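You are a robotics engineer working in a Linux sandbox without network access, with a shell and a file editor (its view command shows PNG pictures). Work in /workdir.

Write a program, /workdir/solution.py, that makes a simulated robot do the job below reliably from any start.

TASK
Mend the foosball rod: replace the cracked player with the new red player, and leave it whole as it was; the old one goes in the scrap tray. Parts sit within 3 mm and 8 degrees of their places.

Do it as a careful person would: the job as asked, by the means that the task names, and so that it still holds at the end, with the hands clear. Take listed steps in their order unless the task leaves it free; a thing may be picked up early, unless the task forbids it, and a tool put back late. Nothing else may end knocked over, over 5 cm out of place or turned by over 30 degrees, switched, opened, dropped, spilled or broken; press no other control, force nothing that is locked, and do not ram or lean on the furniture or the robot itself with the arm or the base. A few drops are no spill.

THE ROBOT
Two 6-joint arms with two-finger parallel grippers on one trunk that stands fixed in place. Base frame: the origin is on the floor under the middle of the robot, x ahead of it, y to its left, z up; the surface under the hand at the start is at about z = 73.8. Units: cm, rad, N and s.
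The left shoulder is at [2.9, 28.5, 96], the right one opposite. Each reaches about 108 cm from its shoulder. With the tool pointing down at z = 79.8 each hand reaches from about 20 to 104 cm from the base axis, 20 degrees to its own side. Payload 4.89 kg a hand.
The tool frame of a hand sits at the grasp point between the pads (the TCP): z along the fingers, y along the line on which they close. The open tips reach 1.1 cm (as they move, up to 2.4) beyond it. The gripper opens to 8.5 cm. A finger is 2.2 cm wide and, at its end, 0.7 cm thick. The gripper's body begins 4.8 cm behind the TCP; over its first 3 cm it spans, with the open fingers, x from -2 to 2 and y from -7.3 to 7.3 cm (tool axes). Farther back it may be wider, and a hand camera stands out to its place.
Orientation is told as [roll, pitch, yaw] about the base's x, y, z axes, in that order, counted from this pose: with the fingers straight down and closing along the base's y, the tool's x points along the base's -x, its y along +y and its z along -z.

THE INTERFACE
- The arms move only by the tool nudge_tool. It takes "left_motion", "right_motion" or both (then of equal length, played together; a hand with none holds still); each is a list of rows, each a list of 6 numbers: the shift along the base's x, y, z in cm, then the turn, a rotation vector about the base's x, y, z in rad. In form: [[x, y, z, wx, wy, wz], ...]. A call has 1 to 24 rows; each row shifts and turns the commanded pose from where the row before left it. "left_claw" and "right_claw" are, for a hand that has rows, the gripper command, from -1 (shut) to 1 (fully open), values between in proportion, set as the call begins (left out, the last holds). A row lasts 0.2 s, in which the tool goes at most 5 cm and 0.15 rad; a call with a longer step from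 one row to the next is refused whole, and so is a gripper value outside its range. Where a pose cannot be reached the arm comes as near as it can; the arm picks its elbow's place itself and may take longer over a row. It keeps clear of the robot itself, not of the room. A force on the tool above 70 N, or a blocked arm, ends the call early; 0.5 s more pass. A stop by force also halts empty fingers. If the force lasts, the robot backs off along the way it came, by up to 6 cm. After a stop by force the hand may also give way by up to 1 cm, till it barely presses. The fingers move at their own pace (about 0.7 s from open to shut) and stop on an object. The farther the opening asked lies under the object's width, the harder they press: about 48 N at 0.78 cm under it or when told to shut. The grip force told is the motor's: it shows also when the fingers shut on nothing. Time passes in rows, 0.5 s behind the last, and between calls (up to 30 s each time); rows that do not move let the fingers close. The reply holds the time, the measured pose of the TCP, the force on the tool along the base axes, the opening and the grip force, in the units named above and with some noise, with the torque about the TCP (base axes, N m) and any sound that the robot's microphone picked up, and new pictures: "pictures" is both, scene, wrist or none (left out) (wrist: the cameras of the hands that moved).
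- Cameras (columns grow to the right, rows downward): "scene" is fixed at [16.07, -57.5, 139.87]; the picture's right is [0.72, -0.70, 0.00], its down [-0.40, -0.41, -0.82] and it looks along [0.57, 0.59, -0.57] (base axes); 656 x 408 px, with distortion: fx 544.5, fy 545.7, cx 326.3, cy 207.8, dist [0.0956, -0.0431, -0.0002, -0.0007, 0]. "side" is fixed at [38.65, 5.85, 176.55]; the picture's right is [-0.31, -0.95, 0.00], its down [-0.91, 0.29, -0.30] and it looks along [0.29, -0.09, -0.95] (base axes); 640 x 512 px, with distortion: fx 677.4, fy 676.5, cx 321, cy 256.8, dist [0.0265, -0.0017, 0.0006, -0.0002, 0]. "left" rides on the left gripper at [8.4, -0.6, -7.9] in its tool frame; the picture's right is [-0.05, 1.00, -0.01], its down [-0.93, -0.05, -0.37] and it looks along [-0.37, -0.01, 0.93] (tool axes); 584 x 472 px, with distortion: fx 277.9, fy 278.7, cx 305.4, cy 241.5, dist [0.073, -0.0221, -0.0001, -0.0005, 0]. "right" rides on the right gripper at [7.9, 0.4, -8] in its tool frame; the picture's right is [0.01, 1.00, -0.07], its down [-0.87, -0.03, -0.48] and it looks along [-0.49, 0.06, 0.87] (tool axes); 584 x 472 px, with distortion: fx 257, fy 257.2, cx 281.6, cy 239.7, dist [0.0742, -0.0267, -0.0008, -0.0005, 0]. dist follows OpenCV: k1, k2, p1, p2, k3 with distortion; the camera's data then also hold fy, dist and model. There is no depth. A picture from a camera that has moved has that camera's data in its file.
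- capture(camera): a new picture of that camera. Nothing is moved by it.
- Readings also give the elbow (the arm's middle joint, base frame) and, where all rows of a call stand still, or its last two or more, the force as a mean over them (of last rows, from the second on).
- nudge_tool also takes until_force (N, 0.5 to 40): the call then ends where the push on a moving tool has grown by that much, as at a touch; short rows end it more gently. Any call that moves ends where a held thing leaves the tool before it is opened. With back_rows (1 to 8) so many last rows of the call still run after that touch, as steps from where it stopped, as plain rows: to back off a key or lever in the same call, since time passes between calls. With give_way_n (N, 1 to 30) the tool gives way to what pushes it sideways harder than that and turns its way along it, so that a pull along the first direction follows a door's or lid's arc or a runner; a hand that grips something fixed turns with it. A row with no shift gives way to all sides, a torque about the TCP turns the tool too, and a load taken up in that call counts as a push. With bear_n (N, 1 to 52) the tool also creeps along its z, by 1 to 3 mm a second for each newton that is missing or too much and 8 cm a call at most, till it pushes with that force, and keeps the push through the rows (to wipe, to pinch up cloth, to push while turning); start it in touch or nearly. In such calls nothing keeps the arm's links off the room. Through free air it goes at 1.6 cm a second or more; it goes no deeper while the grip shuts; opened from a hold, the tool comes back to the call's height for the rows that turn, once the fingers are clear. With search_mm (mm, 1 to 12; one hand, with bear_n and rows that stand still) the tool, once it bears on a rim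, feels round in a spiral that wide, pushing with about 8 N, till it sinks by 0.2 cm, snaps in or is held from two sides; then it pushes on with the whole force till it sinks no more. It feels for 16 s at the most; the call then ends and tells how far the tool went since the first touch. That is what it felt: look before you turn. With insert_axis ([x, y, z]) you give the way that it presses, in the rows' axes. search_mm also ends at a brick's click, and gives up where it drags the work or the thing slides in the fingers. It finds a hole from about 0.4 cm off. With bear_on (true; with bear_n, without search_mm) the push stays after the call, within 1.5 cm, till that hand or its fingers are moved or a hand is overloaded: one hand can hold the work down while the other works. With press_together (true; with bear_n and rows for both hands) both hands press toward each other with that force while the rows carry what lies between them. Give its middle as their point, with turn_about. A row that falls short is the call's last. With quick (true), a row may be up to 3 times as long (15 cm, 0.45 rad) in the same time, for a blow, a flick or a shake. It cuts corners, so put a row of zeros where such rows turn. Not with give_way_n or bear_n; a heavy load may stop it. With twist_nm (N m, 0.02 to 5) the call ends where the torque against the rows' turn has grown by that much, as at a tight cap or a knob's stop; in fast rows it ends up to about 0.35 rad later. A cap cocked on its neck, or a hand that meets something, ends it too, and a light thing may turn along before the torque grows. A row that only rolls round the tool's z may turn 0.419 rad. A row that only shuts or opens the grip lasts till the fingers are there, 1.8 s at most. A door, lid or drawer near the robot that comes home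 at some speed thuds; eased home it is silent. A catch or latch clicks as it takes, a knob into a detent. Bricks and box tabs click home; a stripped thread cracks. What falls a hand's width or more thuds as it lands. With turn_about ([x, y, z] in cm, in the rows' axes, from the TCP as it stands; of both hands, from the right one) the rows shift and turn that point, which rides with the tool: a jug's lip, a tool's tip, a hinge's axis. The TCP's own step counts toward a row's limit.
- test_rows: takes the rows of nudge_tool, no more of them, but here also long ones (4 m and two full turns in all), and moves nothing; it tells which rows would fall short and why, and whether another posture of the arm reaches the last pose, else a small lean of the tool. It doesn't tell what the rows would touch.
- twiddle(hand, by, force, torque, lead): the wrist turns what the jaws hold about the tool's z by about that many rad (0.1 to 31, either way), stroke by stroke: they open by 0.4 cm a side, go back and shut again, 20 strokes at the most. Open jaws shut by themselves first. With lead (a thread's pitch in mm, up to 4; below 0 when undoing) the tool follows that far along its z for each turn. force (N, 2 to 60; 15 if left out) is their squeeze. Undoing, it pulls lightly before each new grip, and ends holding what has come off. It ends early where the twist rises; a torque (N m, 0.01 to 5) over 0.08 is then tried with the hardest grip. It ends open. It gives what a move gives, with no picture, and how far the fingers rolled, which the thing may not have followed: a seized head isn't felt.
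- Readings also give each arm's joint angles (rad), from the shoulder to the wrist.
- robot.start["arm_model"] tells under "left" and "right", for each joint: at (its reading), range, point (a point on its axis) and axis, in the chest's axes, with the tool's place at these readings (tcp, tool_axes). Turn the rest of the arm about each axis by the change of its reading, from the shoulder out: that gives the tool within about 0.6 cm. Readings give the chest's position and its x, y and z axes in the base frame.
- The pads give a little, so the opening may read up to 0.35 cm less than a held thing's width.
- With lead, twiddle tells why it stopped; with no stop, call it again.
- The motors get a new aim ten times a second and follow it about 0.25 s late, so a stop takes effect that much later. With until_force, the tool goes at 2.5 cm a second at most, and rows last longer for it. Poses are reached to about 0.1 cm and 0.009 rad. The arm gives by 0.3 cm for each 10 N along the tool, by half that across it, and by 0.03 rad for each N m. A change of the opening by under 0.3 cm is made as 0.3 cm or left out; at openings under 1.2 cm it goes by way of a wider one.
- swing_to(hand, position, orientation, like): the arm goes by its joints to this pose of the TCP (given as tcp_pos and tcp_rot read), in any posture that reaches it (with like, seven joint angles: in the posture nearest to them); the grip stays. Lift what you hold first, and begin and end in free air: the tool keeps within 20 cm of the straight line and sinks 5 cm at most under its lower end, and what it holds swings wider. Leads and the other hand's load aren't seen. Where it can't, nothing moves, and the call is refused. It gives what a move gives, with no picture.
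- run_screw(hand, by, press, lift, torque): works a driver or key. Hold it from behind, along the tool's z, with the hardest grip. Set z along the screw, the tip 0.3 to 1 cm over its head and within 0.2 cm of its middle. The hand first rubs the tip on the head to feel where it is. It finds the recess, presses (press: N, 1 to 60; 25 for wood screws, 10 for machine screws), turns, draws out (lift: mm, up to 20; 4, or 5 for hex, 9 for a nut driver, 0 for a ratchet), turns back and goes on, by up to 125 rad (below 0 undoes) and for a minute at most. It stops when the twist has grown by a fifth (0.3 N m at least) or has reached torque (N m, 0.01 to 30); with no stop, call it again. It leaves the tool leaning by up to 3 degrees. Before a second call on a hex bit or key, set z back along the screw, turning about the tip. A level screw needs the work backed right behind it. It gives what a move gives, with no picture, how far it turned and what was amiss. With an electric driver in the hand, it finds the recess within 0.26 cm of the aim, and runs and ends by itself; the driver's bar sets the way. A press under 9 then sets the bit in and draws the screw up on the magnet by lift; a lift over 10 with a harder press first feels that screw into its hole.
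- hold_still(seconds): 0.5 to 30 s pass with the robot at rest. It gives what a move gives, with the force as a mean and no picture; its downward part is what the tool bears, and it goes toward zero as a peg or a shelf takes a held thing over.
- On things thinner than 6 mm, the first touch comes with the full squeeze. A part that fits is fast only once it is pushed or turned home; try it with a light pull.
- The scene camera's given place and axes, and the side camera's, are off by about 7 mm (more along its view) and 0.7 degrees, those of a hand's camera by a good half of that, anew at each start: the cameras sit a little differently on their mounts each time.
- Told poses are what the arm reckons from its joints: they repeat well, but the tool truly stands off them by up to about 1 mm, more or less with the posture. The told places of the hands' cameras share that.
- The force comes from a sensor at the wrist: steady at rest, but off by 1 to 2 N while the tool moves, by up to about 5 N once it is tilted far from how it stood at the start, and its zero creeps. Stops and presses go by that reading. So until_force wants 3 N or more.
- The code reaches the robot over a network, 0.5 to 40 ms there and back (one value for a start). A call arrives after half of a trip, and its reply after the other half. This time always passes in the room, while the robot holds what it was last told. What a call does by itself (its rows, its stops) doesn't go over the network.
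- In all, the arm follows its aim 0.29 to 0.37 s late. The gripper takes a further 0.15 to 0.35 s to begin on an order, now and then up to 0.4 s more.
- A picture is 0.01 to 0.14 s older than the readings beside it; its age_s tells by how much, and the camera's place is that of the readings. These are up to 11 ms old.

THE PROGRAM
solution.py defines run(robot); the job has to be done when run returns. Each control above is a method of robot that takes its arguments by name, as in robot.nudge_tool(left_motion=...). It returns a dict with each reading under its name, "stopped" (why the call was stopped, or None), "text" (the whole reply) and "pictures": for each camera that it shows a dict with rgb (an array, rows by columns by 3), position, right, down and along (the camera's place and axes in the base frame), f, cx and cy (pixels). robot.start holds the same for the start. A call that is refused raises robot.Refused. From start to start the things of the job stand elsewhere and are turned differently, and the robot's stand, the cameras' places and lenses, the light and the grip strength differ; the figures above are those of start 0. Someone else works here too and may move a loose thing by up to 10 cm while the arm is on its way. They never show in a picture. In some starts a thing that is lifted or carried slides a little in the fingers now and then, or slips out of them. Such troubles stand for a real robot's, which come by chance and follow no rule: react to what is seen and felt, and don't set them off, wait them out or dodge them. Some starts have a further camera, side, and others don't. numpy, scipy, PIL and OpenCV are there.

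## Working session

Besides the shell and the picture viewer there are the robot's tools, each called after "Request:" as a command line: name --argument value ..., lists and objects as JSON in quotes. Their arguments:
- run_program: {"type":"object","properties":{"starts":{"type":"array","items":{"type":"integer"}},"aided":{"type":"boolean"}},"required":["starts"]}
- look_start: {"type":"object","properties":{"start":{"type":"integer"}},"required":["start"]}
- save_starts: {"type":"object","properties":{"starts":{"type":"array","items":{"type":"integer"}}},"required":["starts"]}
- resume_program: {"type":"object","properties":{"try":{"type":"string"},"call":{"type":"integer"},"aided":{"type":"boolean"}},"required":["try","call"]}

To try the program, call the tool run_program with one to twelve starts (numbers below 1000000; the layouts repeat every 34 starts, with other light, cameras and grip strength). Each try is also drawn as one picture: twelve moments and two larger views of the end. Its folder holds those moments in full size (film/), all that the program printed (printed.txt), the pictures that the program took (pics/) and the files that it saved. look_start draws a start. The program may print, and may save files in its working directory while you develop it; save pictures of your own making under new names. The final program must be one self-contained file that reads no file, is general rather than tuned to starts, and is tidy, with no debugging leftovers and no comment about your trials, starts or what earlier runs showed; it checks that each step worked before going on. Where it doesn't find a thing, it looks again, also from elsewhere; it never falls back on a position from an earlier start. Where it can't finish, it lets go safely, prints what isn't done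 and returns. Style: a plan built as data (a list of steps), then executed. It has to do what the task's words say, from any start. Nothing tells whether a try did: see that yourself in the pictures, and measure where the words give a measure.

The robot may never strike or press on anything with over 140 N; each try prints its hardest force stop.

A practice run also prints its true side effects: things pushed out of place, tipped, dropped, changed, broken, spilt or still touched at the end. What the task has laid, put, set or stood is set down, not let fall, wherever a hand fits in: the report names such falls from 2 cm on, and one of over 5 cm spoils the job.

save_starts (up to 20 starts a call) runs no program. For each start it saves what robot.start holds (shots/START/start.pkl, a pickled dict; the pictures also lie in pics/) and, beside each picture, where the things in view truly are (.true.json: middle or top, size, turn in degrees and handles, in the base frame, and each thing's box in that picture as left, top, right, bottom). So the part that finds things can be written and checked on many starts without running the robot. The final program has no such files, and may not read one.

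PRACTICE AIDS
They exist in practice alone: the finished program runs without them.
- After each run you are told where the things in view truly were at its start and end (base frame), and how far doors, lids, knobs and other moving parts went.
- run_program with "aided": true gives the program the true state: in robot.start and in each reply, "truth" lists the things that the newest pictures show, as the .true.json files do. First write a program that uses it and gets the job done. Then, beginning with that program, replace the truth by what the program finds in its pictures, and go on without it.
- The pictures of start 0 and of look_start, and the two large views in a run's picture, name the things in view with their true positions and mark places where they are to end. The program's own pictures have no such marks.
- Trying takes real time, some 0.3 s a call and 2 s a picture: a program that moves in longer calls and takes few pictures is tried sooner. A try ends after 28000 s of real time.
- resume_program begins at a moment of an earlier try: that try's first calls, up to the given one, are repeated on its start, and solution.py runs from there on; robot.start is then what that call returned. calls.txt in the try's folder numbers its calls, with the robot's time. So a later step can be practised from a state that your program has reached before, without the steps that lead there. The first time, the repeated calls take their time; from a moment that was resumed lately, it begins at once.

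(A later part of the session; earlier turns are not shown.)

```bash
cd /workdir && cat src/p3*.py
```

```text
# -------------------------------------------------------------------------------------- vision

# Brightness, red against green, and green against blue, from the logarithms of R, G and B.
OPPONENTS = np.array([[0.33, 0.45, 0.22], [1, -1, 0], [0, 1, -1]], np.float32)
EDGE_WEIGHTS = np.array([1.0, 1.6, 0.9], np.float32)
COLOURS = ("red", "green", "black", "white", "grey", "dark")


def sample(image, pixels):
    """The image's values at fractional pixels, given as an array of shape (n, m, 2)."""
    return cv2.remap(image, np.clip(pixels, -9, 9999).astype(np.float32), None, cv2.INTER_LINEAR,
                     borderMode=cv2.BORDER_REPLICATE)


class View:
    """A picture with its camera's geometry.

    `mount` is the correction to the camera's told pose, shared by all pictures of that camera.
    `hand` holds the spheres (x, y, z, radius) of the gripper that carries it.
    """

    def __init__(self, picture, mount=None, hand=()):
        self.picture = picture
        self.mount = np.eye(4) if mount is None else mount
        self.hand = hand
        axes = np.column_stack([picture[name] for name in ("right", "down", "along")])
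        self.told = frame(picture["position"], Rotation.from_matrix(axes).as_rotvec())
        self.size = picture["rgb"].shape[:2]
        self.tones = np.log(picture["rgb"].astype(np.float32) + 16) @ OPPONENTS.T
        self.colours = self._colours()
        self._slopes = {}

    @property
    def pose(self):
        return self.told @ self.mount

    def _colours(self):
        """How far each pixel stands out from its surroundings in each of COLOURS, -1 to 1."""
        coarse = cv2.resize(self.picture["rgb"], None, fx=0.25, fy=0.25,
                            interpolation=cv2.INTER_AREA)
        ground = cv2.resize(cv2.medianBlur(coarse, 35), self.size[::-1])
        ground = np.log(ground.astype(np.float32) + 16) @ OPPONENTS.T
        light, red, yellow = np.moveaxis(cv2.GaussianBlur(self.tones, (0, 0), 0.8) - ground, -1, 0)
        grey, dark = -(red + yellow) / 0.25, -light / 0.45
        pale = np.maximum(grey, -red / 0.15) + np.maximum(light, 0) / 0.3
        maps = (red / 0.3, -red / 0.3, np.minimum(dark, (0.2 - red) / 0.1),
                np.minimum(pale, (light + 0.5) / 0.3), grey, dark)
        return np.tanh(1.3 * np.stack(maps, -1))

    def slopes(self, blur):
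        """The products xx, xy and yy of the picture's gradients at about this blur."""
        blur = 0.8 * 2.0 ** np.clip(np.round(np.log2(blur / 0.8)), 0, 3)
        if blur not in self._slopes:
            soft = cv2.GaussianBlur(self.tones * EDGE_WEIGHTS, (0, 0), blur) * np.hypot(blur, 0.9)
            dy, dx = np.gradient(soft, axis=(0, 1))
            self._slopes[blur] = np.stack([dx * dx, dx * dy, dy * dy], -1).sum(2).astype("f")
        return self._slopes[blur]

    def contrast(self, pixels, normals, blur=0.8):
        """How strong an edge crosses these normals at these pixels; a clear one has 1 or more."""
        xx, xy, yy = np.moveaxis(sample(self.slopes(blur), pixels), -1, 0)
        nx, ny = normals[..., 0], normals[..., 1]
        across = xx * nx * nx + 2 * xy * nx * ny + yy * ny * ny
        return np.sqrt(np.maximum(across - 1.5 * (xx + yy - across), 0)) / 0.1

    def project(self, points):
        return self.pixels(carry(np.linalg.inv(self.pose), points))

    def pixels(self, local):
        """Pixels of points that are given in the camera's axes."""
        data = self.picture
        k1, k2, p1, p2, k3 = data.get("dist", np.zeros(5))
        depth = np.maximum(local[..., 2], 0.3)
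        x, y = local[..., 0] / depth, local[..., 1] / depth
        r2 = np.minimum(x * x + y * y, 3.0)
        gain = 1 + r2 * (k1 + r2 * (k2 + r2 * k3)) + 2 * (p1 * y + p2 * x)
        return np.stack([data["f"] * (x * gain + p2 * r2) + data["cx"],
                         data.get("fy", data["f"]) * (y * gain + p1 * r2) + data["cy"]], -1)

    def distance(self, points):
        return length(points - self.pose[:3, 3])

    def scale(self, point):
        """Pixels to a centimetre at this point."""
        return self.picture["f"] / self.distance(point)

    def index(self, pixels):
        """Row and column of the nearest pixel in the picture."""
        return (np.clip(pixels[..., 1] + 0.5, 0, self.size[0] - 1).astype(int),
                np.clip(pixels[..., 0] + 0.5, 0, self.size[1] - 1).astype(int))

    def paint(self, solids):
        """Which solid shows at each pixel (-1: none), and the corners round each one's outline."""
        labels = np.full(self.size, -1, np.int16)
        rims = {}
        rays = [solid.corners.mean(0) - self.pose[:3, 3] for solid in solids]
        bodies = [i for i, solid in enumerate(solids) if solid.facing is None]
        marks = [i for i, solid in enumerate(solids)
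                 if solid.facing is not None and unit(rays[i]) @ solid.facing < -0.25]
        for i in sorted(bodies, key=lambda i: -length(rays[i])) + marks:
            pixels = np.clip(self.project(solids[i].corners), -3000, 3000).astype(np.float32)
            hull = cv2.convexHull(pixels, returnPoints=False)[:, 0]
            cv2.fillConvexPoly(labels, np.round(pixels[hull] * 8).astype(np.int32), int(i), shift=3)
            rims[i] = solids[i].corners[hull]
        return labels, rims

    def sight(self, screens=()):
        """The pixels that show neither the camera's own hand nor one of these solids."""
        clear = (self.paint(screens)[0] < 0).astype(np.uint8)
        shell = unit(grid(*[(-1, -0.4, 0.4, 1)] * 3))
        for sphere in self.hand:
            pixels = np.clip(self.project(sphere[:3] + sphere[3] * shell), -3000, 3000)
            cv2.fillConvexPoly(clear, cv2.convexHull(pixels.astype(np.int32)), 0)
        clear[[0, -1]] = clear[:, [0, -1]] = 0
        return cv2.erode(clear, np.ones((5, 5), np.uint8)).astype(bool)


def colour_points(solid, outline, count):
    """Where a solid shows its colour. White does so only on top: its sides mirror the bench."""
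    share = 0.6
    if solid.colour == "white":
        heights = solid.corners[:, 2]
        share, outline = 0.8, solid.corners[heights > heights.max() - 0.3]
    spokes = outline[np.linspace(0, len(outline) - 1, count + 1).astype(int)[1:]] - outline.mean(0)
    return outline.mean(0) + share * spokes


class Sketch:
    """What a view should show of some solids: points on their outlines and inside them."""

    def __init__(self, view, solids, sight):
        self.view = view
        labels, rims = view.paint(solids)
        points, ahead, owners = [], [], []
        self.patches = {}
        for i, rim in rims.items():
            loop = np.vstack([rim, rim[:1]])
            way = np.r_[0, np.cumsum(length(np.diff(view.project(loop), axis=0)))]
            stops = np.linspace(0, way[-1], int(np.clip(way[-1] / 4, 12, 90)), endpoint=False)
            for found, offset in ((points, 0.2), (ahead, 0.4)):
                found.append(np.column_stack([np.interp(stops + offset, way, c) for c in loop.T]))
            owners += [i] * len(stops)
            if solids[i].colour:
                inner = colour_points(solids[i], points[-1], 12)
                at = view.index(view.project(inner))
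                shown = (labels[at] == i) & sight[at]
                self.patches.setdefault(solids[i].colour, []).extend(inner[shown])
        points, owners = np.vstack(points), np.array(owners)
        pixels = view.project(points)
        normals = unit(view.project(np.vstack(ahead)) - pixels)[:, ::-1] * (1, -1)
        front = labels[view.index(pixels - 1.3 * normals)] == owners
        shown = front & sight[view.index(pixels)]
        self.share = shown.sum() / max(front.sum(), 1) if shown.sum() > 5 else 0.0
        self.points, self.normals, self.owners = points[shown], normals[shown], owners[shown]

    def profiles(self, offsets, shift=(0, 0)):
        """The contrast found at these distances out from each outline point."""
        normals = self.normals[:, None]
        pixels = self.view.project(self.points)[:, None] + shift + normals * offsets[:, None]
        return self.view.contrast(pixels, normals)

    def best_shift(self, reach):
        """The shift in the picture, of so many pixels at most, that lays the outline on edges."""
        shifts = grid(*[np.arange(-reach, reach + 1)] * 2)
        pixels = self.view.project(self.points) + shifts[:, None]
        return shifts[np.tanh(self.view.contrast(pixels, self.normals)).sum(1).argmax()]

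    def edges(self, reach, shift=(0, 0)):
        """For each outline point the pixel of the nearest good edge, and how sure that is."""
        offsets = np.arange(-reach, reach + 0.01, 0.25)
        strength = cv2.GaussianBlur(self.profiles(offsets, shift), (9, 1), 2)
        inner = strength[:, 1:-1]
        peaks = np.where((inner >= strength[:, :-2]) & (inner > strength[:, 2:]), inner, 0)
        best = (np.tanh(peaks) * np.exp(-(offsets[1:-1] / reach) ** 2)).argmax(1)
        pixels = self.view.project(self.points) + shift + self.normals * offsets[best + 1, None]
        return pixels, np.tanh(peaks[np.arange(len(best)), best]) ** 2


def solve(misfit, guess, spread, sureness, tolerance):
    """Robust least squares: the values, within about `spread` of zero, with the least misfit."""
    values = np.array(guess, float)
    for _ in range(4):
        errors = misfit(values)
        slopes = np.column_stack([(misfit(values + step) - errors) / 1e-4
                                  for step in 1e-4 * np.eye(len(values))])
        weighted = slopes.T * sureness / (1 + (errors / tolerance) ** 2)
        values -= np.linalg.solve(weighted @ slopes + np.diag(spread ** -2.0),
                                  weighted @ errors + values / spread ** 2)
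    return values


def fit(solids, pose_of, spread, views, screens=(), mount_of=None, jump=0.0):
    """Draw the solids' outlines onto the edges in the views; return the values that do so.

    `pose_of(values)` places the solids; `mount_of(values)`, if given, moves the camera on its
    mount. The first guess, all zeros, may be off by `jump` cm in any picture.
    """
    spread = np.array(spread, float)
    values = np.zeros(len(spread))
    sights = [view.sight(screens) for view in views]
    for turn, reach in enumerate((3.0, 3.0, 2.5, 2.0, 2.0)):
        pose, matches, sureness = pose_of(values), [], []
        for view, sight in zip(views, sights):
            sketch = Sketch(view, placed(solids, pose), sight)
            if sketch.share:
                leap = min(int(jump * view.scale(sketch.points.mean(0))), 25) if turn == 0 else 0
                pixels, sure = sketch.edges(reach, sketch.best_shift(leap))
                own = carry(np.linalg.inv(pose), sketch.points)
                matches.append((view, own, sketch.normals, pixels))
                sureness.append(sure)
        if not matches:
            break

        def misfit(trial, matches=matches):
            errors = []
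            for view, own, normals, pixels in matches:
                camera = view.told @ mount_of(trial) if mount_of else view.pose
                drawn = view.pixels(carry(np.linalg.inv(camera) @ pose_of(trial), own))
                errors.append(((drawn - pixels) * normals).sum(1))
            return np.concatenate(errors)

        values = solve(misfit, values, spread, np.concatenate(sureness), 0.7 if turn else 3.0)
        if mount_of:
            views[0].mount[:] = mount_of(values)
    return values


def slide_points(points, pose, slides):
    """Where points of a thing at this pose come to by each slide (x, y, yaw)."""
    x, y, z = (np.asarray(points) - pose[:3, 3]).T
    dx, dy, yaw = slides.T[..., None]
    cos, sin = np.cos(yaw), np.sin(yaw)
    return np.stack([cos * x - sin * y + dx, sin * x + cos * y + dy, z + 0 * yaw], -1) + pose[:3, 3]


def rate_colours(solids, pose, slides, views, sights):
    """A quick rating of each slide of a thing, by its colours alone."""
    patches = {}
    for solid in placed(solids, pose):
        if solid.colour and (solid.facing is None or solid.facing[2] > 0.3):
            spread = solid.colour == "white" or np.ptp(solid.corners, axis=0).max() > 3
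            patches.setdefault(solid.colour, []).extend(
                colour_points(solid, solid.corners, 7) if spread else [solid.corners.mean(0)])
    ratings = []
    for colour, points in patches.items():
        points, total, weight = slide_points(points, pose, slides), 0.0, 0.0
        for view, sight in zip(views, sights):
            at = view.index(view.project(points))
            shown = sight[at]
            total += (view.colours[(*at, COLOURS.index(colour))] * shown).mean(1)
            weight += shown.mean(1)
        ratings.append(total / np.maximum(weight, 0.75))
    return (np.mean(ratings, 0) + np.min(ratings, 0)) / 2


def rate(solids, pose, slides, views, sights, blur=0.0):
    """How well each slide of a thing matches the views' edges and colours, at best 1."""
    total, shares = np.zeros(len(slides)), [1e-9]
    for view, sight in zip(views, sights):
        sketch = Sketch(view, placed(solids, pose), sight)
        if sketch.share:
            pixels = view.project(slide_points(sketch.points, pose, slides))
            softness = max(blur * view.scale(pose[:3, 3]), 0.8)
            edges = np.tanh(view.contrast(pixels, sketch.normals, softness)).mean(1)
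            colours = [view.colours[(*view.index(view.project(slide_points(points, pose, slides))),
                                     COLOURS.index(colour))].mean(1)
                       for colour, points in sketch.patches.items() if points]
            total += sketch.share * edges * (1 + sum(colours) / max(len(colours), 1)) / 2
            shares.append(sketch.share)
    return total / sum(shares) * min(max(shares) / 0.75, 1)


def sharpen(solids, guesses, views, screens, step, turns=True):
    """Work rough guesses, good to a step or two, down to the best one. Returns it with its rating."""
    sights = [view.sight(screens) for view in views]
    for pitch, twist, keep in ((1, 8, 10), (0.6, 5, 5), (0.3, 2.5, 2), (0.12, 1, 1)):
        around = grid(*[np.arange(-3, 4) * pitch * step] * 2,
                      np.arange(-1, 2) * twist * DEG if turns else [0])
        ratings = [rate(solids, guess, around, views, sights, 0.6 * pitch * step)
                   for guess in guesses]
        best = np.argsort([-rating.max() for rating in ratings])[:keep]
        guesses = [slid(guesses[i], around[ratings[i].argmax()]) for i in best]
    return guesses[0], ratings[best[0]].max()


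def locate(solids, poses, slides, views, screens=(), step=0.6, tries=12):
    """Find a thing among the given slides of the given poses, which lie `step` cm apart.

    Returns the best pose and its rating.
    """
    sights = [view.sight(screens) for view in views]
    guesses = []
    for start in poses:
        rough = rate_colours(solids, start, slides, views, sights)
        for _ in range(tries):
            near = length(slides[:, :2] - slides[rough.argmax(), :2]) < 3.5 * step
            order = np.flatnonzero(near)[np.argsort(-rough[near])]
            best_of_yaw = np.sort(np.unique(slides[order, 2], return_index=True)[1])
            guesses += [slid(start, slides[i]) for i in order[best_of_yaw[:72 // tries]]]
            rough[near] -= 2
    return sharpen(solids, guesses, views, screens, step, turns=slides[:, 2].any())


def rating_of(match):
    return match[1]


def rating_at(solids, pose, views, screens=()):
    return rate(solids, pose, np.zeros((1, 3)), views, [view.sight(screens) for view in views])[0]


def exactness(solids, pose, views, screens):
    """How closely the outline runs along the edges near it, 0 to 1."""
    hits, total = 0.0, 1e-9
    for view in views:
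        sketch = Sketch(view, placed(solids, pose), view.sight(screens))
        if sketch.share:
            pixels, sure = sketch.edges(3.5)
            hits += sure @ np.exp(-length(pixels - view.project(sketch.points)) ** 2 / 1.5)
            total += sure.sum()
    return hits / total


def settle(solids, pose, views, screens, turns=True):
    """Refine the pose of a thing that rests on the bench. Returns it with its rating."""
    spread = (0.3, 0.3, 0.1 if turns else 1e-4)
    pose = slid(pose, fit(solids, lambda by: slid(pose, by), spread, views, screens))
    return pose, rating_at(solids, pose, views, screens)


def follow_up(solids, pose, views, screens, turns=True):
    """Find a thing again within a centimetre or two of its last pose."""
    guesses = [slid(pose, (0, 0, yaw * DEG)) for yaw in ((0, -12, 12) if turns else (0,))]
    found = sharpen(solids, guesses, views, screens, 0.4, turns)[0]
    return max((settle(solids, guess, views, screens, turns) for guess in (pose, found)), key=rating_of)
```

```bash
cd /workdir && cat src/p4*.py src/p5*.py
```

```text
# -------------------------------------------------------------------------------------- motion

UPPER_ARM, FOREARM, WRIST_OFFSET, WRIST_LINK, WRIST_TO_TCP = 42.5, 39.2, 13.4, 10.0, 24.2
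LONGEST_STRETCH = 80.7
WIDE_OPEN = 8.5
PAD_HALF = 1.1
EMPTY_PACE, LADEN_PACE = (4.0, 4.0, 4.0), (1.8, 1.8, 3.5)     # cm to a row along x, y and z


class Setback(Exception):
    """A step went wrong in a way that another look and another try may mend."""


class GiveUp(Exception):
    """The job can't be finished."""


def tool_pose(stances):
    """The tool's pose in a stance: its fingers lean from straight down toward the heading."""
    stances = np.asarray(stances, float)
    ahead, tilt = toward(stances[..., 3]), stances[..., 4, None]
    pose = np.tile(np.eye(4), stances.shape[:-1] + (1, 1))
    pose[..., :3, :] = np.stack([-ahead * np.cos(tilt) - UP * np.sin(tilt), np.cross(UP, ahead),
                                 ahead * np.sin(tilt) - UP * np.cos(tilt), stances[..., :3]], -1)
    return pose


def stance_of(poses):
    heading = np.arctan2(-poses[..., 0, 1], poses[..., 1, 1])
    tilt = np.arctan2(-poses[..., 2, 0], -poses[..., 2, 2])
    return np.concatenate([poses[..., :3, 3], heading[..., None], tilt[..., None]], -1)


def raised(stances, height):
    return stances + np.multiply.outer(height, [0, 0, 1, 0, 0])


def backed(stances, distance):
    """Stances drawn back along the fingers."""
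    stances = np.array(stances, float)
    stances[..., :3] -= distance * tool_pose(stances)[..., :3, 2]
    return stances


def tip_reach(gap):
    """How far the finger tips reach past the TCP; they swing back as they open."""
    return np.sqrt(5.7 ** 2 - (gap / 2 - 0.55) ** 2) - 3.28


def finger_spheres(gap):
    """Spheres (x, y, z, radius), in the tool's axes, that fill the fingers at this opening."""
    y, tip = gap / 2, tip_reach(gap)
    finger = [(x, y + 0.38, tip - 0.4, 0.42) for x in (-0.7, 0, 0.7)]
    finger += [(x, y + 0.55, tip - back, 0.62) for x in (-0.55, 0.55) for back in (1.2, 2.1)]
    finger += [(0, y + 1.0, tip - 3.3, 1.3), (0, y + 1.9, tip - 4.9, 1.9),
               (0, 0.6 * y + 3.3, -4.5, 1.9), (0, 0.22 * y + 4.6, -6.5, 2.0), (0, 1.6, -6.6, 2.4)]
    return np.vstack([finger, np.array(finger) * (1, -1, 1, 1)])


def spheres_at(poses, spheres):
    centres = spheres[:, :3] @ np.swapaxes(poses[..., :3, :3], -1, -2) + poses[..., None, :3, 3]
    return np.concatenate([centres, np.broadcast_to(spheres[:, 3:], centres.shape[:-1] + (1,))], -1)


def part_spheres(kind, pose):
    """A row of spheres that covers a part at this pose."""
    half = kind.size / 2
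    radius = np.sort(half)[1]
    end = np.eye(3)[half.argmax()] * (half.max() - 0.8 * radius)
    centres = carry(pose, kind.middle + np.linspace(-1, 1, 5)[:, None] * end)
    return np.c_[centres, np.full(5, 1.1 * radius)]


class Boxes:
    """Things to keep clear of, as upright or leaning boxes: (pose, low corner, high corner)."""

    def __init__(self, boxes):
        self.boxes = [(np.linalg.inv(pose @ frame(np.add(low, high) / 2)), np.subtract(high, low) / 2)
                      for pose, low, high in boxes]

    def distance(self, points):
        flat = np.reshape(points, (-1, 3))
        nearest = np.full(len(flat), 1e4)
        for inverse, half in self.boxes:
            outside = np.maximum(np.abs(carry(inverse, flat)) - half, 0)
            nearest = np.minimum(nearest, np.einsum("ij,ij->i", outside, outside))
        return np.sqrt(nearest).reshape(np.shape(points)[:-1])


class Arm:
    """One arm with its gripper and its camera."""

    def __init__(self, robot, side):
        self.robot, self.side = robot, side
        self.reply = robot.start
        self.mirror = 1 if side == "right" else -1
        self.base = np.add(robot.start["chest position"], robot.start["arm_model"][side]["point"][0])
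        self.mount = np.eye(4)
        self.calibrated = False
        self.load = None         # the part in the fingers
        self.hold = None         # its pose in the tool's axes
        camera = robot.start["pictures"].get(side) or robot.capture(camera=side)["pictures"][side]
        lens = np.array(camera["position"])
        self.lens, housing = carry(np.linalg.inv(self.tool), [lens, lens - 1.4 * camera["along"]])
        self.body = np.array([(*housing, 2.9), (5.0, 0, -11.5, 2.2), (0, 0, -11.5, 4.3),
                              *grid([-4.4], (-0.8, 0.8), (-9.3, -11.2), [1.5]),
                              (0, 0, -15.5, 4.8), (0, 0, -20, 5.3), (0, 0, -25, 6.5)])

    def reading(self, name):
        return np.array(self.reply[f"{self.side}_{name}"])

    @property
    def tool(self):
        turn = Rotation.from_euler("xyz", self.reading("tcp_rot")).as_rotvec()
        return frame(self.reading("tcp_pos"), turn) @ np.diag([-1.0, 1, -1, 1])

    @property
    def stance(self):
        return self.unwound(stance_of(self.tool))

    @property
    def gap(self):
        return float(self.reading("finger_gap"))

    @property
    def holding(self):
        """Whether the jaws press on something thicker than the bare rod."""
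        return (self.gap > ROD_WIDTH + 0.25 and self.reading("finger_force") > 2
                and "left the tool" not in (self.reply["stopped"] or ""))

    def swing(self, stances):
        """How far the heading is turned from the plane in which the arm bends."""
        wrist = backed(stances, WRIST_TO_TCP)[..., :2] - self.base[:2]
        aside = np.arcsin(np.minimum(WRIST_OFFSET / length(wrist), 1))
        return wrap(stances[..., 3] - np.arctan2(wrist[..., 1], wrist[..., 0]) + self.mirror * aside)

    def unwound(self, stances):
        """The stances with headings counted the way round that the wrist can turn."""
        stances = np.array(stances, float)
        swing = self.swing(stances)
        stances[..., 3] = wrap(stances[..., 3] - swing) + swing
        return stances

    def posture(self, stances):
        """The shoulder's distance to the wrist (inf past a joint's range), and spheres round it."""
        poses, wrist = tool_pose(stances), backed(stances, WRIST_TO_TCP)[:, :3]
        inward = self.mirror * toward(stances[:, 3] - self.swing(stances) + QUARTER)
        link = self.mirror * np.cross(poses[:, :3, 2], inward)
        sound = (length(link) > 0.35) & ((unit(link) * poses[:, :3, 0]).sum(1) < np.cos(0.25))
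        knuckle = wrist - WRIST_LINK * unit(link)
        root = knuckle - WRIST_OFFSET * inward
        stretch = length(root - self.base)
        joints = np.stack([knuckle, (knuckle + root) / 2, root], 1)
        return (np.where(sound & (stretch > 25), stretch, np.inf),
                np.concatenate([joints, np.full((len(stances), 3, 1), 7.0)], -1))

    def room(self, stances, gap, boxes, level, extra=()):
        """Each stance's clearance from the boxes, or -1 where it is out of reach or too low."""
        stretch, joints = self.posture(stances)
        hand = np.vstack([finger_spheres(gap), self.body, *extra])
        spheres = np.concatenate([spheres_at(tool_pose(stances), hand), joints], 1)
        height = (spheres[..., 2] - spheres[..., 3]).min(1) - level
        possible = (stretch < LONGEST_STRETCH) & (height > 0.05)
        room = np.full(len(stances), -1.0)
        spheres = spheres[possible]
        room[possible] = (boxes.distance(spheres[..., :3]) - spheres[..., 3]).min(1)
        return room

    def look(self):
        """A new picture from this hand's camera."""
        return self.view(self.robot.capture(camera=self.side)["pictures"][self.side])

    def view(self, picture):
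        hand = np.vstack([finger_spheres(self.gap), *self.load_spheres()])
        return View(picture, self.mount, spheres_at(self.tool, hand))

    def load_spheres(self):
        return [part_spheres(self.load.kind, self.hold)] if self.load else []

    def nudge(self, rows, gap=None, **options):
        """Play rows of motion. Returns why they were stopped, if they were."""
        if gap is not None:
            options[f"{self.side}_claw"] = float(np.clip(2 * gap / WIDE_OPEN - 1, -1, 1))
        for batch in np.array_split(np.array(rows, float), -(-len(rows) // 24)):
            try:
                self.reply = self.robot.nudge_tool(**{f"{self.side}_motion": batch.tolist()}, **options)
            except self.robot.Refused as refusal:
                raise Setback(f"a move was refused: {refusal}") from refusal
            stopped = self.reply["stopped"]
            if self.load and not self.holding:
                raise Setback(f"the {self.load.name} slipped out of the fingers")
            if stopped:
                return stopped
        return None

    def stay(self, rows=2, **options):
        return self.nudge(np.zeros((rows, 6)), **options)

    def shift(self, by, pace, **options):
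        """Go straight, `pace` cm to a row, without turning."""
        count = max(int(np.ceil(length(by) / pace)), 1)
        return self.nudge([np.r_[by, 0, 0, 0] / count] * count, **options)

    def follow(self, stances, **options):
        poses = np.concatenate([[self.tool], tool_pose(stances)])
        turns = Rotation.from_matrix(poses[1:, :3, :3] @ np.swapaxes(poses[:-1, :3, :3], 1, 2))
        return self.nudge(np.c_[np.diff(poses[:, :3, 3], axis=0), turns.as_rotvec()], **options)

    def trim(self, stance):
        """Come exactly to a stance that is near and in free air."""
        stance = self.unwound(stance)
        for _ in range(3):
            error = stance - self.stance
            if length(error[:2]) < 0.06 and np.abs(error[2:] * (1, 10, 10)).max() < 0.12:
                break
            self.follow(leg(self.stance, stance))


def rows_for(way, pace=EMPTY_PACE):
    """How many rows a change of stance takes."""
    return np.maximum(length(way[..., :3] / pace), length(way[..., 3:]) / 0.135)


def leg(start, end, pace=EMPTY_PACE):
    """The stances, one to a row, of a straight move that begins and ends gently."""
    rows = rows_for(end - start, pace)
    ramp = [0.3, 0.7] if rows > 1 else [0.3]
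    steps = np.r_[ramp, np.ones(max(int(np.ceil(rows - 2)), 0)), ramp[::-1]]
    return start + (end - start) * (np.cumsum(steps) / steps.sum())[:, None]


def route(arm, goal, room):
    """A short way to a stance that keeps clear, as `room(stances)` tells, or None."""
    ends = np.array([arm.stance, arm.unwound(goal)])
    room_at_ends = np.clip(room(ends), -0.5, 2.0)
    if room_at_ends[1] < 0:
        return None

    def free(stances):
        """The clearance wanted grows with the distance from the ends, which may be tight."""
        gone = length((stances[:, None] - ends) * (1, 1, 1, 5, 5))
        return room(stances) > np.minimum((0.7 * room_at_ends - 0.3 + 0.1 * gone).min(1), 2.2)

    @cache
    def clear(i, j):
        count = int(3.3 * rows_for(stops[j] - stops[i])) + 2
        return free(np.linspace(stops[i], stops[j], count)[1:]).all()

    asides = [0 * UP] + [far * toward(turn * DEG) for far in (7, 18) for turn in range(0, 360, 60)]
    detours = np.array([np.r_[aside + up * UP, 0, 0] for aside in asides for up in (0, 6, 13, 21, 30)])
    detours = np.vstack([end + detours[1:] for end in ends])
    stops = np.vstack([ends, detours[free(detours)]])
    costs = rows_for(stops[:, None] - stops) + 0.02 * length(stops[:, None] - stops) + 2
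    while True:
        before = dijkstra(costs, indices=0, return_predecessors=True)[1]
        if before[1] < 0:
            return None
        path = [1]
        while path[0]:
            path.insert(0, before[path[0]])
        blocked = [pair for pair in pairwise(path) if not clear(*pair)]
        if not blocked:
            pace = LADEN_PACE if arm.load else EMPTY_PACE
            return np.vstack([leg(stops[i], stops[j], pace) for i, j in pairwise(path)])
        costs[tuple(np.transpose(blocked))] = np.inf


# ----------------------------------------------------------------------------------- the bench

BENCH_LEVEL = 74.0                                  # roughly; it is measured at the stand
WORK_AREA = np.array([(-40.0, -24.0), (37.0, 30.0)])  # round the stand, in its axes


@dataclass(eq=False)
class Part:
    name: str
    kind: Kind
    seat: float                     # height of its middle when it is on the rod
    on_rod: bool = True
    pose: np.ndarray | None = None  # where it lies when it is off the rod, if that is known


class Bench:
    """What is known of the things on the bench."""

    def __init__(self):
        self.stand = self.leaflet = self.tray = None
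        self.bare_spots = np.zeros((0, 3))
        self.parts = {name: Part(name, kind, seat) for name, (kind, seat) in STACK.items()}
        self.parts["new player"] = Part("new player", PLAYER, STACK["cracked player"][1], False)

    @property
    def level(self):
        return BENCH_LEVEL if self.stand is None else self.stand[2, 3]

    def seat(self, part):
        return self.stand @ frame(UP * part.seat)

    def pose(self, part):
        return self.seat(part) if part.on_rod else part.pose

    def others(self, but):
        """The parts whose poses are known, with these poses."""
        known = [(part, self.pose(part)) for part in self.parts.values() if part is not but]
        return [(part, pose) for part, pose in known if pose is not None]

    def in_tray(self, points):
        return (np.abs(carry(np.linalg.inv(self.tray), points)[..., :2]) < TRAY_HALF).all(-1)

    def is_aside(self, part):
        return not part.on_rod and upright(part.pose)

    def is_scrapped(self, part):
        return not part.on_rod and self.in_tray(carry(part.pose, part.kind.corners)).all()

    def rod(self, twisted=None, twist=0.0):
        """The solids of the stand and what is on its rod, in the stand's axes."""
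        return STAND + [solid for part in self.parts.values() if part.on_rod for solid in
                        placed(part.kind.solids, frame(UP * part.seat, UP * twist * (part is twisted)))]

    def boxes(self, but=None):
        """Everything to keep clear of, with margins, except the bench's top and one part."""
        if self.stand is None:
            return Boxes([(frame(), (45, -150, 0), (150, 150, BENCH_LEVEL + 30.5))])
        (left, _), (right, _) = WORK_AREA
        boxes = [(self.stand, low, high) for low, high in (
            ((-5.6, -3.6, 0), (5.6, 3.6, 0.8)), ((-3.5, -1.7, 0), (2.1, 1.7, 3.4)),
            ((-0.45, -0.45, 0), (0.45, 0.45, ROD_TOP)),
            # Other people's work lies to both sides, and a wall is at the back.
            ((-120, -30, 0), (left - 2, 50, 6)), ((right, -30, 0), (120, 50, 6)),
            ((-120, 10, 0), (left - 4, 50, 28)), ((right + 10, 10, 0), (120, 50, 28)),
            ((-120, 42, 0), (120, 80, 40)))]
        if self.leaflet is None:
            boxes.append((self.stand, (-20, 10, 0), (50, 50, 27)))
        else:
            boxes.append((self.leaflet @ LEAFLET_LEAN, (-22, 4, -8), (22, 30.5, 1)))
            boxes.append((self.leaflet @ LEAFLET_LEAN, (-22, 0, -8), (22, 4, 0.3)))
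            boxes.append((self.leaflet, (-22, 0, 0), (22, 20, 1)))
        if self.tray is not None and but != "tray":
            outer, inner = TRAY_HALF + 0.3, TRAY_HALF - 0.6
            for turn, corner in product((0, np.pi), ((inner[0], -outer[1]), (-outer[0], inner[1]))):
                boxes.append((self.tray @ frame(turn=UP * turn), (*corner, 0), (*outer, TRAY_RIM + 0.2)))
        boxes += [(pose, part.kind.low - 0.15, part.kind.high + 0.15) for part, pose in self.others(but)]
        return Boxes(boxes)

    def screens(self, but=None):
        """The solids that may hide one part, or the tray."""
        solids = placed(STAND[:2], self.stand)
        for part, pose in self.others(but):
            solids += placed(part.kind.solids, pose)
        if self.tray is not None and but != "tray":
            solids += placed(TRAY_WALLS, self.tray)
        return solids + ([] if self.leaflet is None else placed(LEAFLET_PRINT, self.leaflet))

    def search_slides(self, step, yaws, but):
        """Slides from the stand to every free place of the work area."""
        spots = carry(self.stand, grid(*[np.arange(a, b, step) for a, b in WORK_AREA.T], [1.0]))
        spots = spots[self.boxes(but).distance(spots) > 0.15] - self.stand[:3, 3]
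        return np.c_[np.repeat(spots[:, :2], len(yaws), 0), np.tile(yaws, len(spots))]

    def note_bare_spots(self, views):
        """Keep the spots near the stand round which the pictures show nothing but bench."""
        spots = carry(self.stand, grid(np.arange(-27, 28, 3), np.arange(-15, 10, 3), [0]))
        disc = grid(*[np.arange(-4, 5)] * 2, [0])
        points = spots[:, None] + disc[length(disc) < 4.5]
        wood = np.zeros(points.shape[:2], bool)
        for view in views:
            pixels = view.project(points)
            shown = view.sight(self.screens())[view.index(pixels)]
            if shown.any():
                tones = sample(cv2.GaussianBlur(view.tones, (0, 0), 1.5), pixels)
                light, red, yellow = np.moveaxis(tones - np.median(tones[shown], 0), -1, 0)
                wood |= shown & (light > -0.7) & (np.abs(red) < 0.16) & (np.abs(red + yellow) < 0.4)
        self.bare_spots = spots[wood.mean(1) > 0.93]

    def parking(self, part, attitude):
        """Poses, with their costs, in which a part may be set aside on the face of `attitude`."""
        local = carry(np.linalg.inv(self.stand), self.bare_spots)
        room = self.boxes(part).distance(self.bare_spots + 0.5 * UP)
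        # Near the rod, with room around it; and what can roll well back from the bench's edge.
        costs = (0.3 * np.maximum(8 - room, 0) + 0.05 * length(local)
                 + 0.15 * np.maximum((2 if part.kind.round else -9) - local[:, 1], 0))
        for other, pose in self.others(part):
            if not other.on_rod:
                costs += 0.08 * np.maximum(14 - length(self.bare_spots - pose[:3, 3]), 0)
        fits = np.flatnonzero(room > part.kind.size.max() / 2 + 0.8)
        return [(self.lay(part, attitude, self.bare_spots[i], yaw), costs[i])
                for i in fits[np.argsort(costs[fits])[:40]] for yaw in np.arange(0, 360, 30) * DEG]

    def scrapping(self, part, attitude):
        """Poses, with their costs, in which a part lies well inside the tray."""
        goals = []
        for x, y, yaw in grid((-2, -1, 0, 1, 2), (-1.5, 0, 1.5), np.arange(0, 360, 15) * DEG):
            pose = self.lay(part, attitude, carry(self.tray, (x, y, TRAY_FLOOR)), yaw)
            corners = carry(np.linalg.inv(self.tray) @ pose, part.kind.corners)
            margin = (TRAY_HALF - np.abs(corners[:, :2])).min()
            if margin > 1.1:
                goals.append((pose, 2.7 - margin))
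        return goals

    def standing_aside(self, part, _attitude):
        return self.parking(part, self.stand)

    def seating(self, part, _attitude):
        """Poses, with their costs, of a part on the rod. A round one is best turned as it was."""
        yaws = np.arange(0, 360, 30) if part.kind.round else [0]
        return [(slid(self.seat(part), (0, 0, yaw * DEG)), 2.0 * (yaw != 0)) for yaw in yaws]

    @staticmethod
    def lay(part, attitude, spot, yaw):
        """The pose of a part that is turned by `yaw` and rests with its middle over a spot."""
        pose = moved(attitude, turn=UP * yaw)
        return part.kind.resting(moved(pose, spot - carry(pose, part.kind.middle)), spot[2])


# ---------------------------------------------------------------------------- choosing a grasp

STAND_OFF = 5.0                                     # from here the hand looks, then closes in
OVER_ROD, OVER_BENCH = 1.5, 4.0                     # how high a part is lifted before it travels
END_FOR_END = frame(turn=(np.pi, 0, 0))
ROD_TILTS = np.array([27, 34, 41]) * DEG            # these keep the gripper's body off the rod
BENCH_TILTS = np.array([10, 27, 38, -10, -30, -52]) * DEG


@dataclass
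class Transfer:
    """One pick and one put."""
    cost: float
    arm: Arm
    hold: np.ndarray       # the part's pose in the tool's axes
    width: float           # of the part between the jaws
    opening: float         # of the jaws as they come and go
    start: np.ndarray      # the part's pose before
    goal: np.ndarray | None = None

    def stance(self, pose):
        return stance_of(pose @ np.linalg.inv(self.hold))


def upright(pose):
    return abs(pose[2, 2]) > 0.7


def pinching(aims, width, bite, floor):
    """The stances whose finger tips, shut on this width, reach `bite` past the aims' points."""
    tips = backed(aims, -bite)
    tips[:, 2] = np.maximum(tips[:, 2], floor + 0.2 + PAD_HALF * np.abs(np.sin(tips[:, 4])))
    return backed(tips, tip_reach(width))


def grasps(kind, pose, at_rod):
    """The ways to take a part, as sets of (width between the jaws, stances, their costs).

    Away from the rod it may also be taken by its ends, and off the middle of the pads.
    """
    tilts, offsets = (ROD_TILTS, [0]) if at_rod else (BENCH_TILTS, [0, -0.5, 0.5, -1, 1])
    turns = np.array([-120, -90, -60, 60, 90, 120] if kind.round and upright(pose) else [-90, 90]) * DEG
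    floor = carry(pose, kind.corners)[:, 2].min()
    for axis, width in enumerate(kind.widths):
        by_ends = axis == (2 if kind.round else 0)
        if abs(pose[2, axis]) < 0.3 and not (by_ends and at_rod):
            heading, tilt, offset = grid(bearing(pose[:3, axis]) + turns, tilts, offsets).T
            middle = carry(pose, kind.middle if by_ends else UP * kind.hold_at)
            aims = np.c_[middle + offset[:, None] * toward(heading), heading, tilt]
            yield (width, pinching(aims, width, kind.bite, floor),
                   4 * by_ends + 2 * np.abs(tilt - tilts[0]) + 7 * np.abs(offset))


def strain(arm, stances, opening, boxes, level, lift, slack=0.0):
    """The cost of coming to each stance with open jaws and of lifting from it; inf if barred.

    With `slack`, the hand may use up so much of the boxes' margins at the very end of its way.
    """
    checks = [(stances, slack), (raised(stances, lift / 2), slack), (raised(stances, lift), slack),
              (backed(stances, STAND_OFF / 2), slack), (backed(stances, STAND_OFF), 0)]
    room, stretch = np.full(len(stances), 9.0), np.zeros(len(stances))
    for check, allowed in checks:
        alive = room > 0.15
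        room[alive] = np.minimum(room[alive], arm.room(check[alive], opening, boxes, level) + allowed)
        stretch = np.maximum(stretch, arm.posture(check)[0])
    costs = (np.maximum(2.5 - room, 0) + 8 * np.maximum(0.6 - room, 0)
             + 0.3 * np.maximum(stretch - 75, 0) + 0.12 * arm.swing(stances) ** 2)
    return np.where(room > 0.15, costs, np.inf)


def lift_for(bench, part, pose):
    """How far a part has to rise from this pose to be free, and whether it is on the rod there."""
    on_rod = length(pose[:3, 3] - bench.seat(part)[:3, 3]) < 0.5
    return (ROD_TOP + OVER_ROD - part.seat - part.kind.low[2] if on_rod else OVER_BENCH), on_rod


def picks(bench, arm, part, pose, for_rod, slack):
    """The grasps, cheapest first, by which one arm can take a part; they have no goal yet."""
    kind, boxes = part.kind, bench.boxes(part)
    lift, from_rod = lift_for(bench, part, pose)
    starts = [pose] if upright(pose) or kind.press_fit else [pose, pose @ END_FOR_END]
    found = []
    for width, stances, costs in grasps(kind, pose, from_rod or for_rod):
        openings = np.minimum(width + np.array([2.2, 0.9]), WIDE_OPEN)
        efforts = np.array([strain(arm, stances, opening, boxes, bench.level, lift, slack)
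                            + costs + penalty for opening, penalty in zip(openings, (0, 1.5))])
        found += [Transfer(effort.min(), arm, np.linalg.inv(tool) @ start, width,
                           openings[effort.argmin()], start)
                  for tool, effort in zip(tool_pose(stances), efforts.T) if np.isfinite(effort).any()
                  for start in starts]
    return sorted(found, key=lambda way: way.cost)


def puts(bench, part, way, goals):
    """The transfers, cheapest first, to those of the goals that can be reached with this grasp."""
    arm = way.arm
    targets, costs = (np.array(column) for column in zip(*goals))
    tools = targets @ np.linalg.inv(way.hold)
    stances = arm.unwound(stance_of(tools))
    sound = np.flatnonzero((np.abs(tools[:, 2, 1]) < 0.05) & (np.abs(stances[:, 4]) < 66 * DEG))
    if not len(sound):
        return []
    costs += way.cost + 0.15 * np.abs(stances[:, 3] - arm.unwound(way.stance(way.start))[3])
    costs[sound] += strain(arm, stances[sound], way.opening, bench.boxes(part), bench.level,
                           lift_for(bench, part, targets[0])[0])
    return [replace(way, cost=costs[i], goal=targets[i])
            for i in sound[np.argsort(costs[sound])] if np.isfinite(costs[i])]


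def transfers(bench, arm, part, pose, goals, slack):
    """The ways, cheapest first, in which one arm can bring a part to one of the goals."""
    for_rod = bool(goals) and lift_for(bench, part, goals[0][0])[1]
    if not goals or (for_rod and not upright(pose)):
        return []
    grips = picks(bench, arm, part, pose, for_rod, slack)
    useful = islice(filter(None, (puts(bench, part, way, goals) for way in grips)), 6)
    return sorted(chain(*useful), key=lambda way: way.cost)


def next_transfer(bench, arms, part, pose, goals_for, regrasps, slack=0.0):
    """The first transfer on a way to the goals with so many stops on the bench, or None."""
    if not regrasps:
        goals = goals_for(part, pose)
        return next((way for arm in arms for way in transfers(bench, arm, part, pose, goals, slack)), None)
    for arm, attitude in product(arms, [bench.stand] if upright(pose) else [bench.stand, pose]):
        tried = []
        for way in transfers(bench, arm, part, pose, bench.parking(part, attitude), slack):
            alike = any(np.allclose(way.goal[:3, :3], other[:3, :3], atol=0.1)
                        and length(way.goal[:3, 3] - other[:3, 3]) < 15 for other in tried)
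            if not alike and len(tried) < 16 // regrasps ** 2:
                tried.append(way.goal)
                if next_transfer(bench, arms, part, way.goal, goals_for, regrasps - 1):
                    return way
    return None
```

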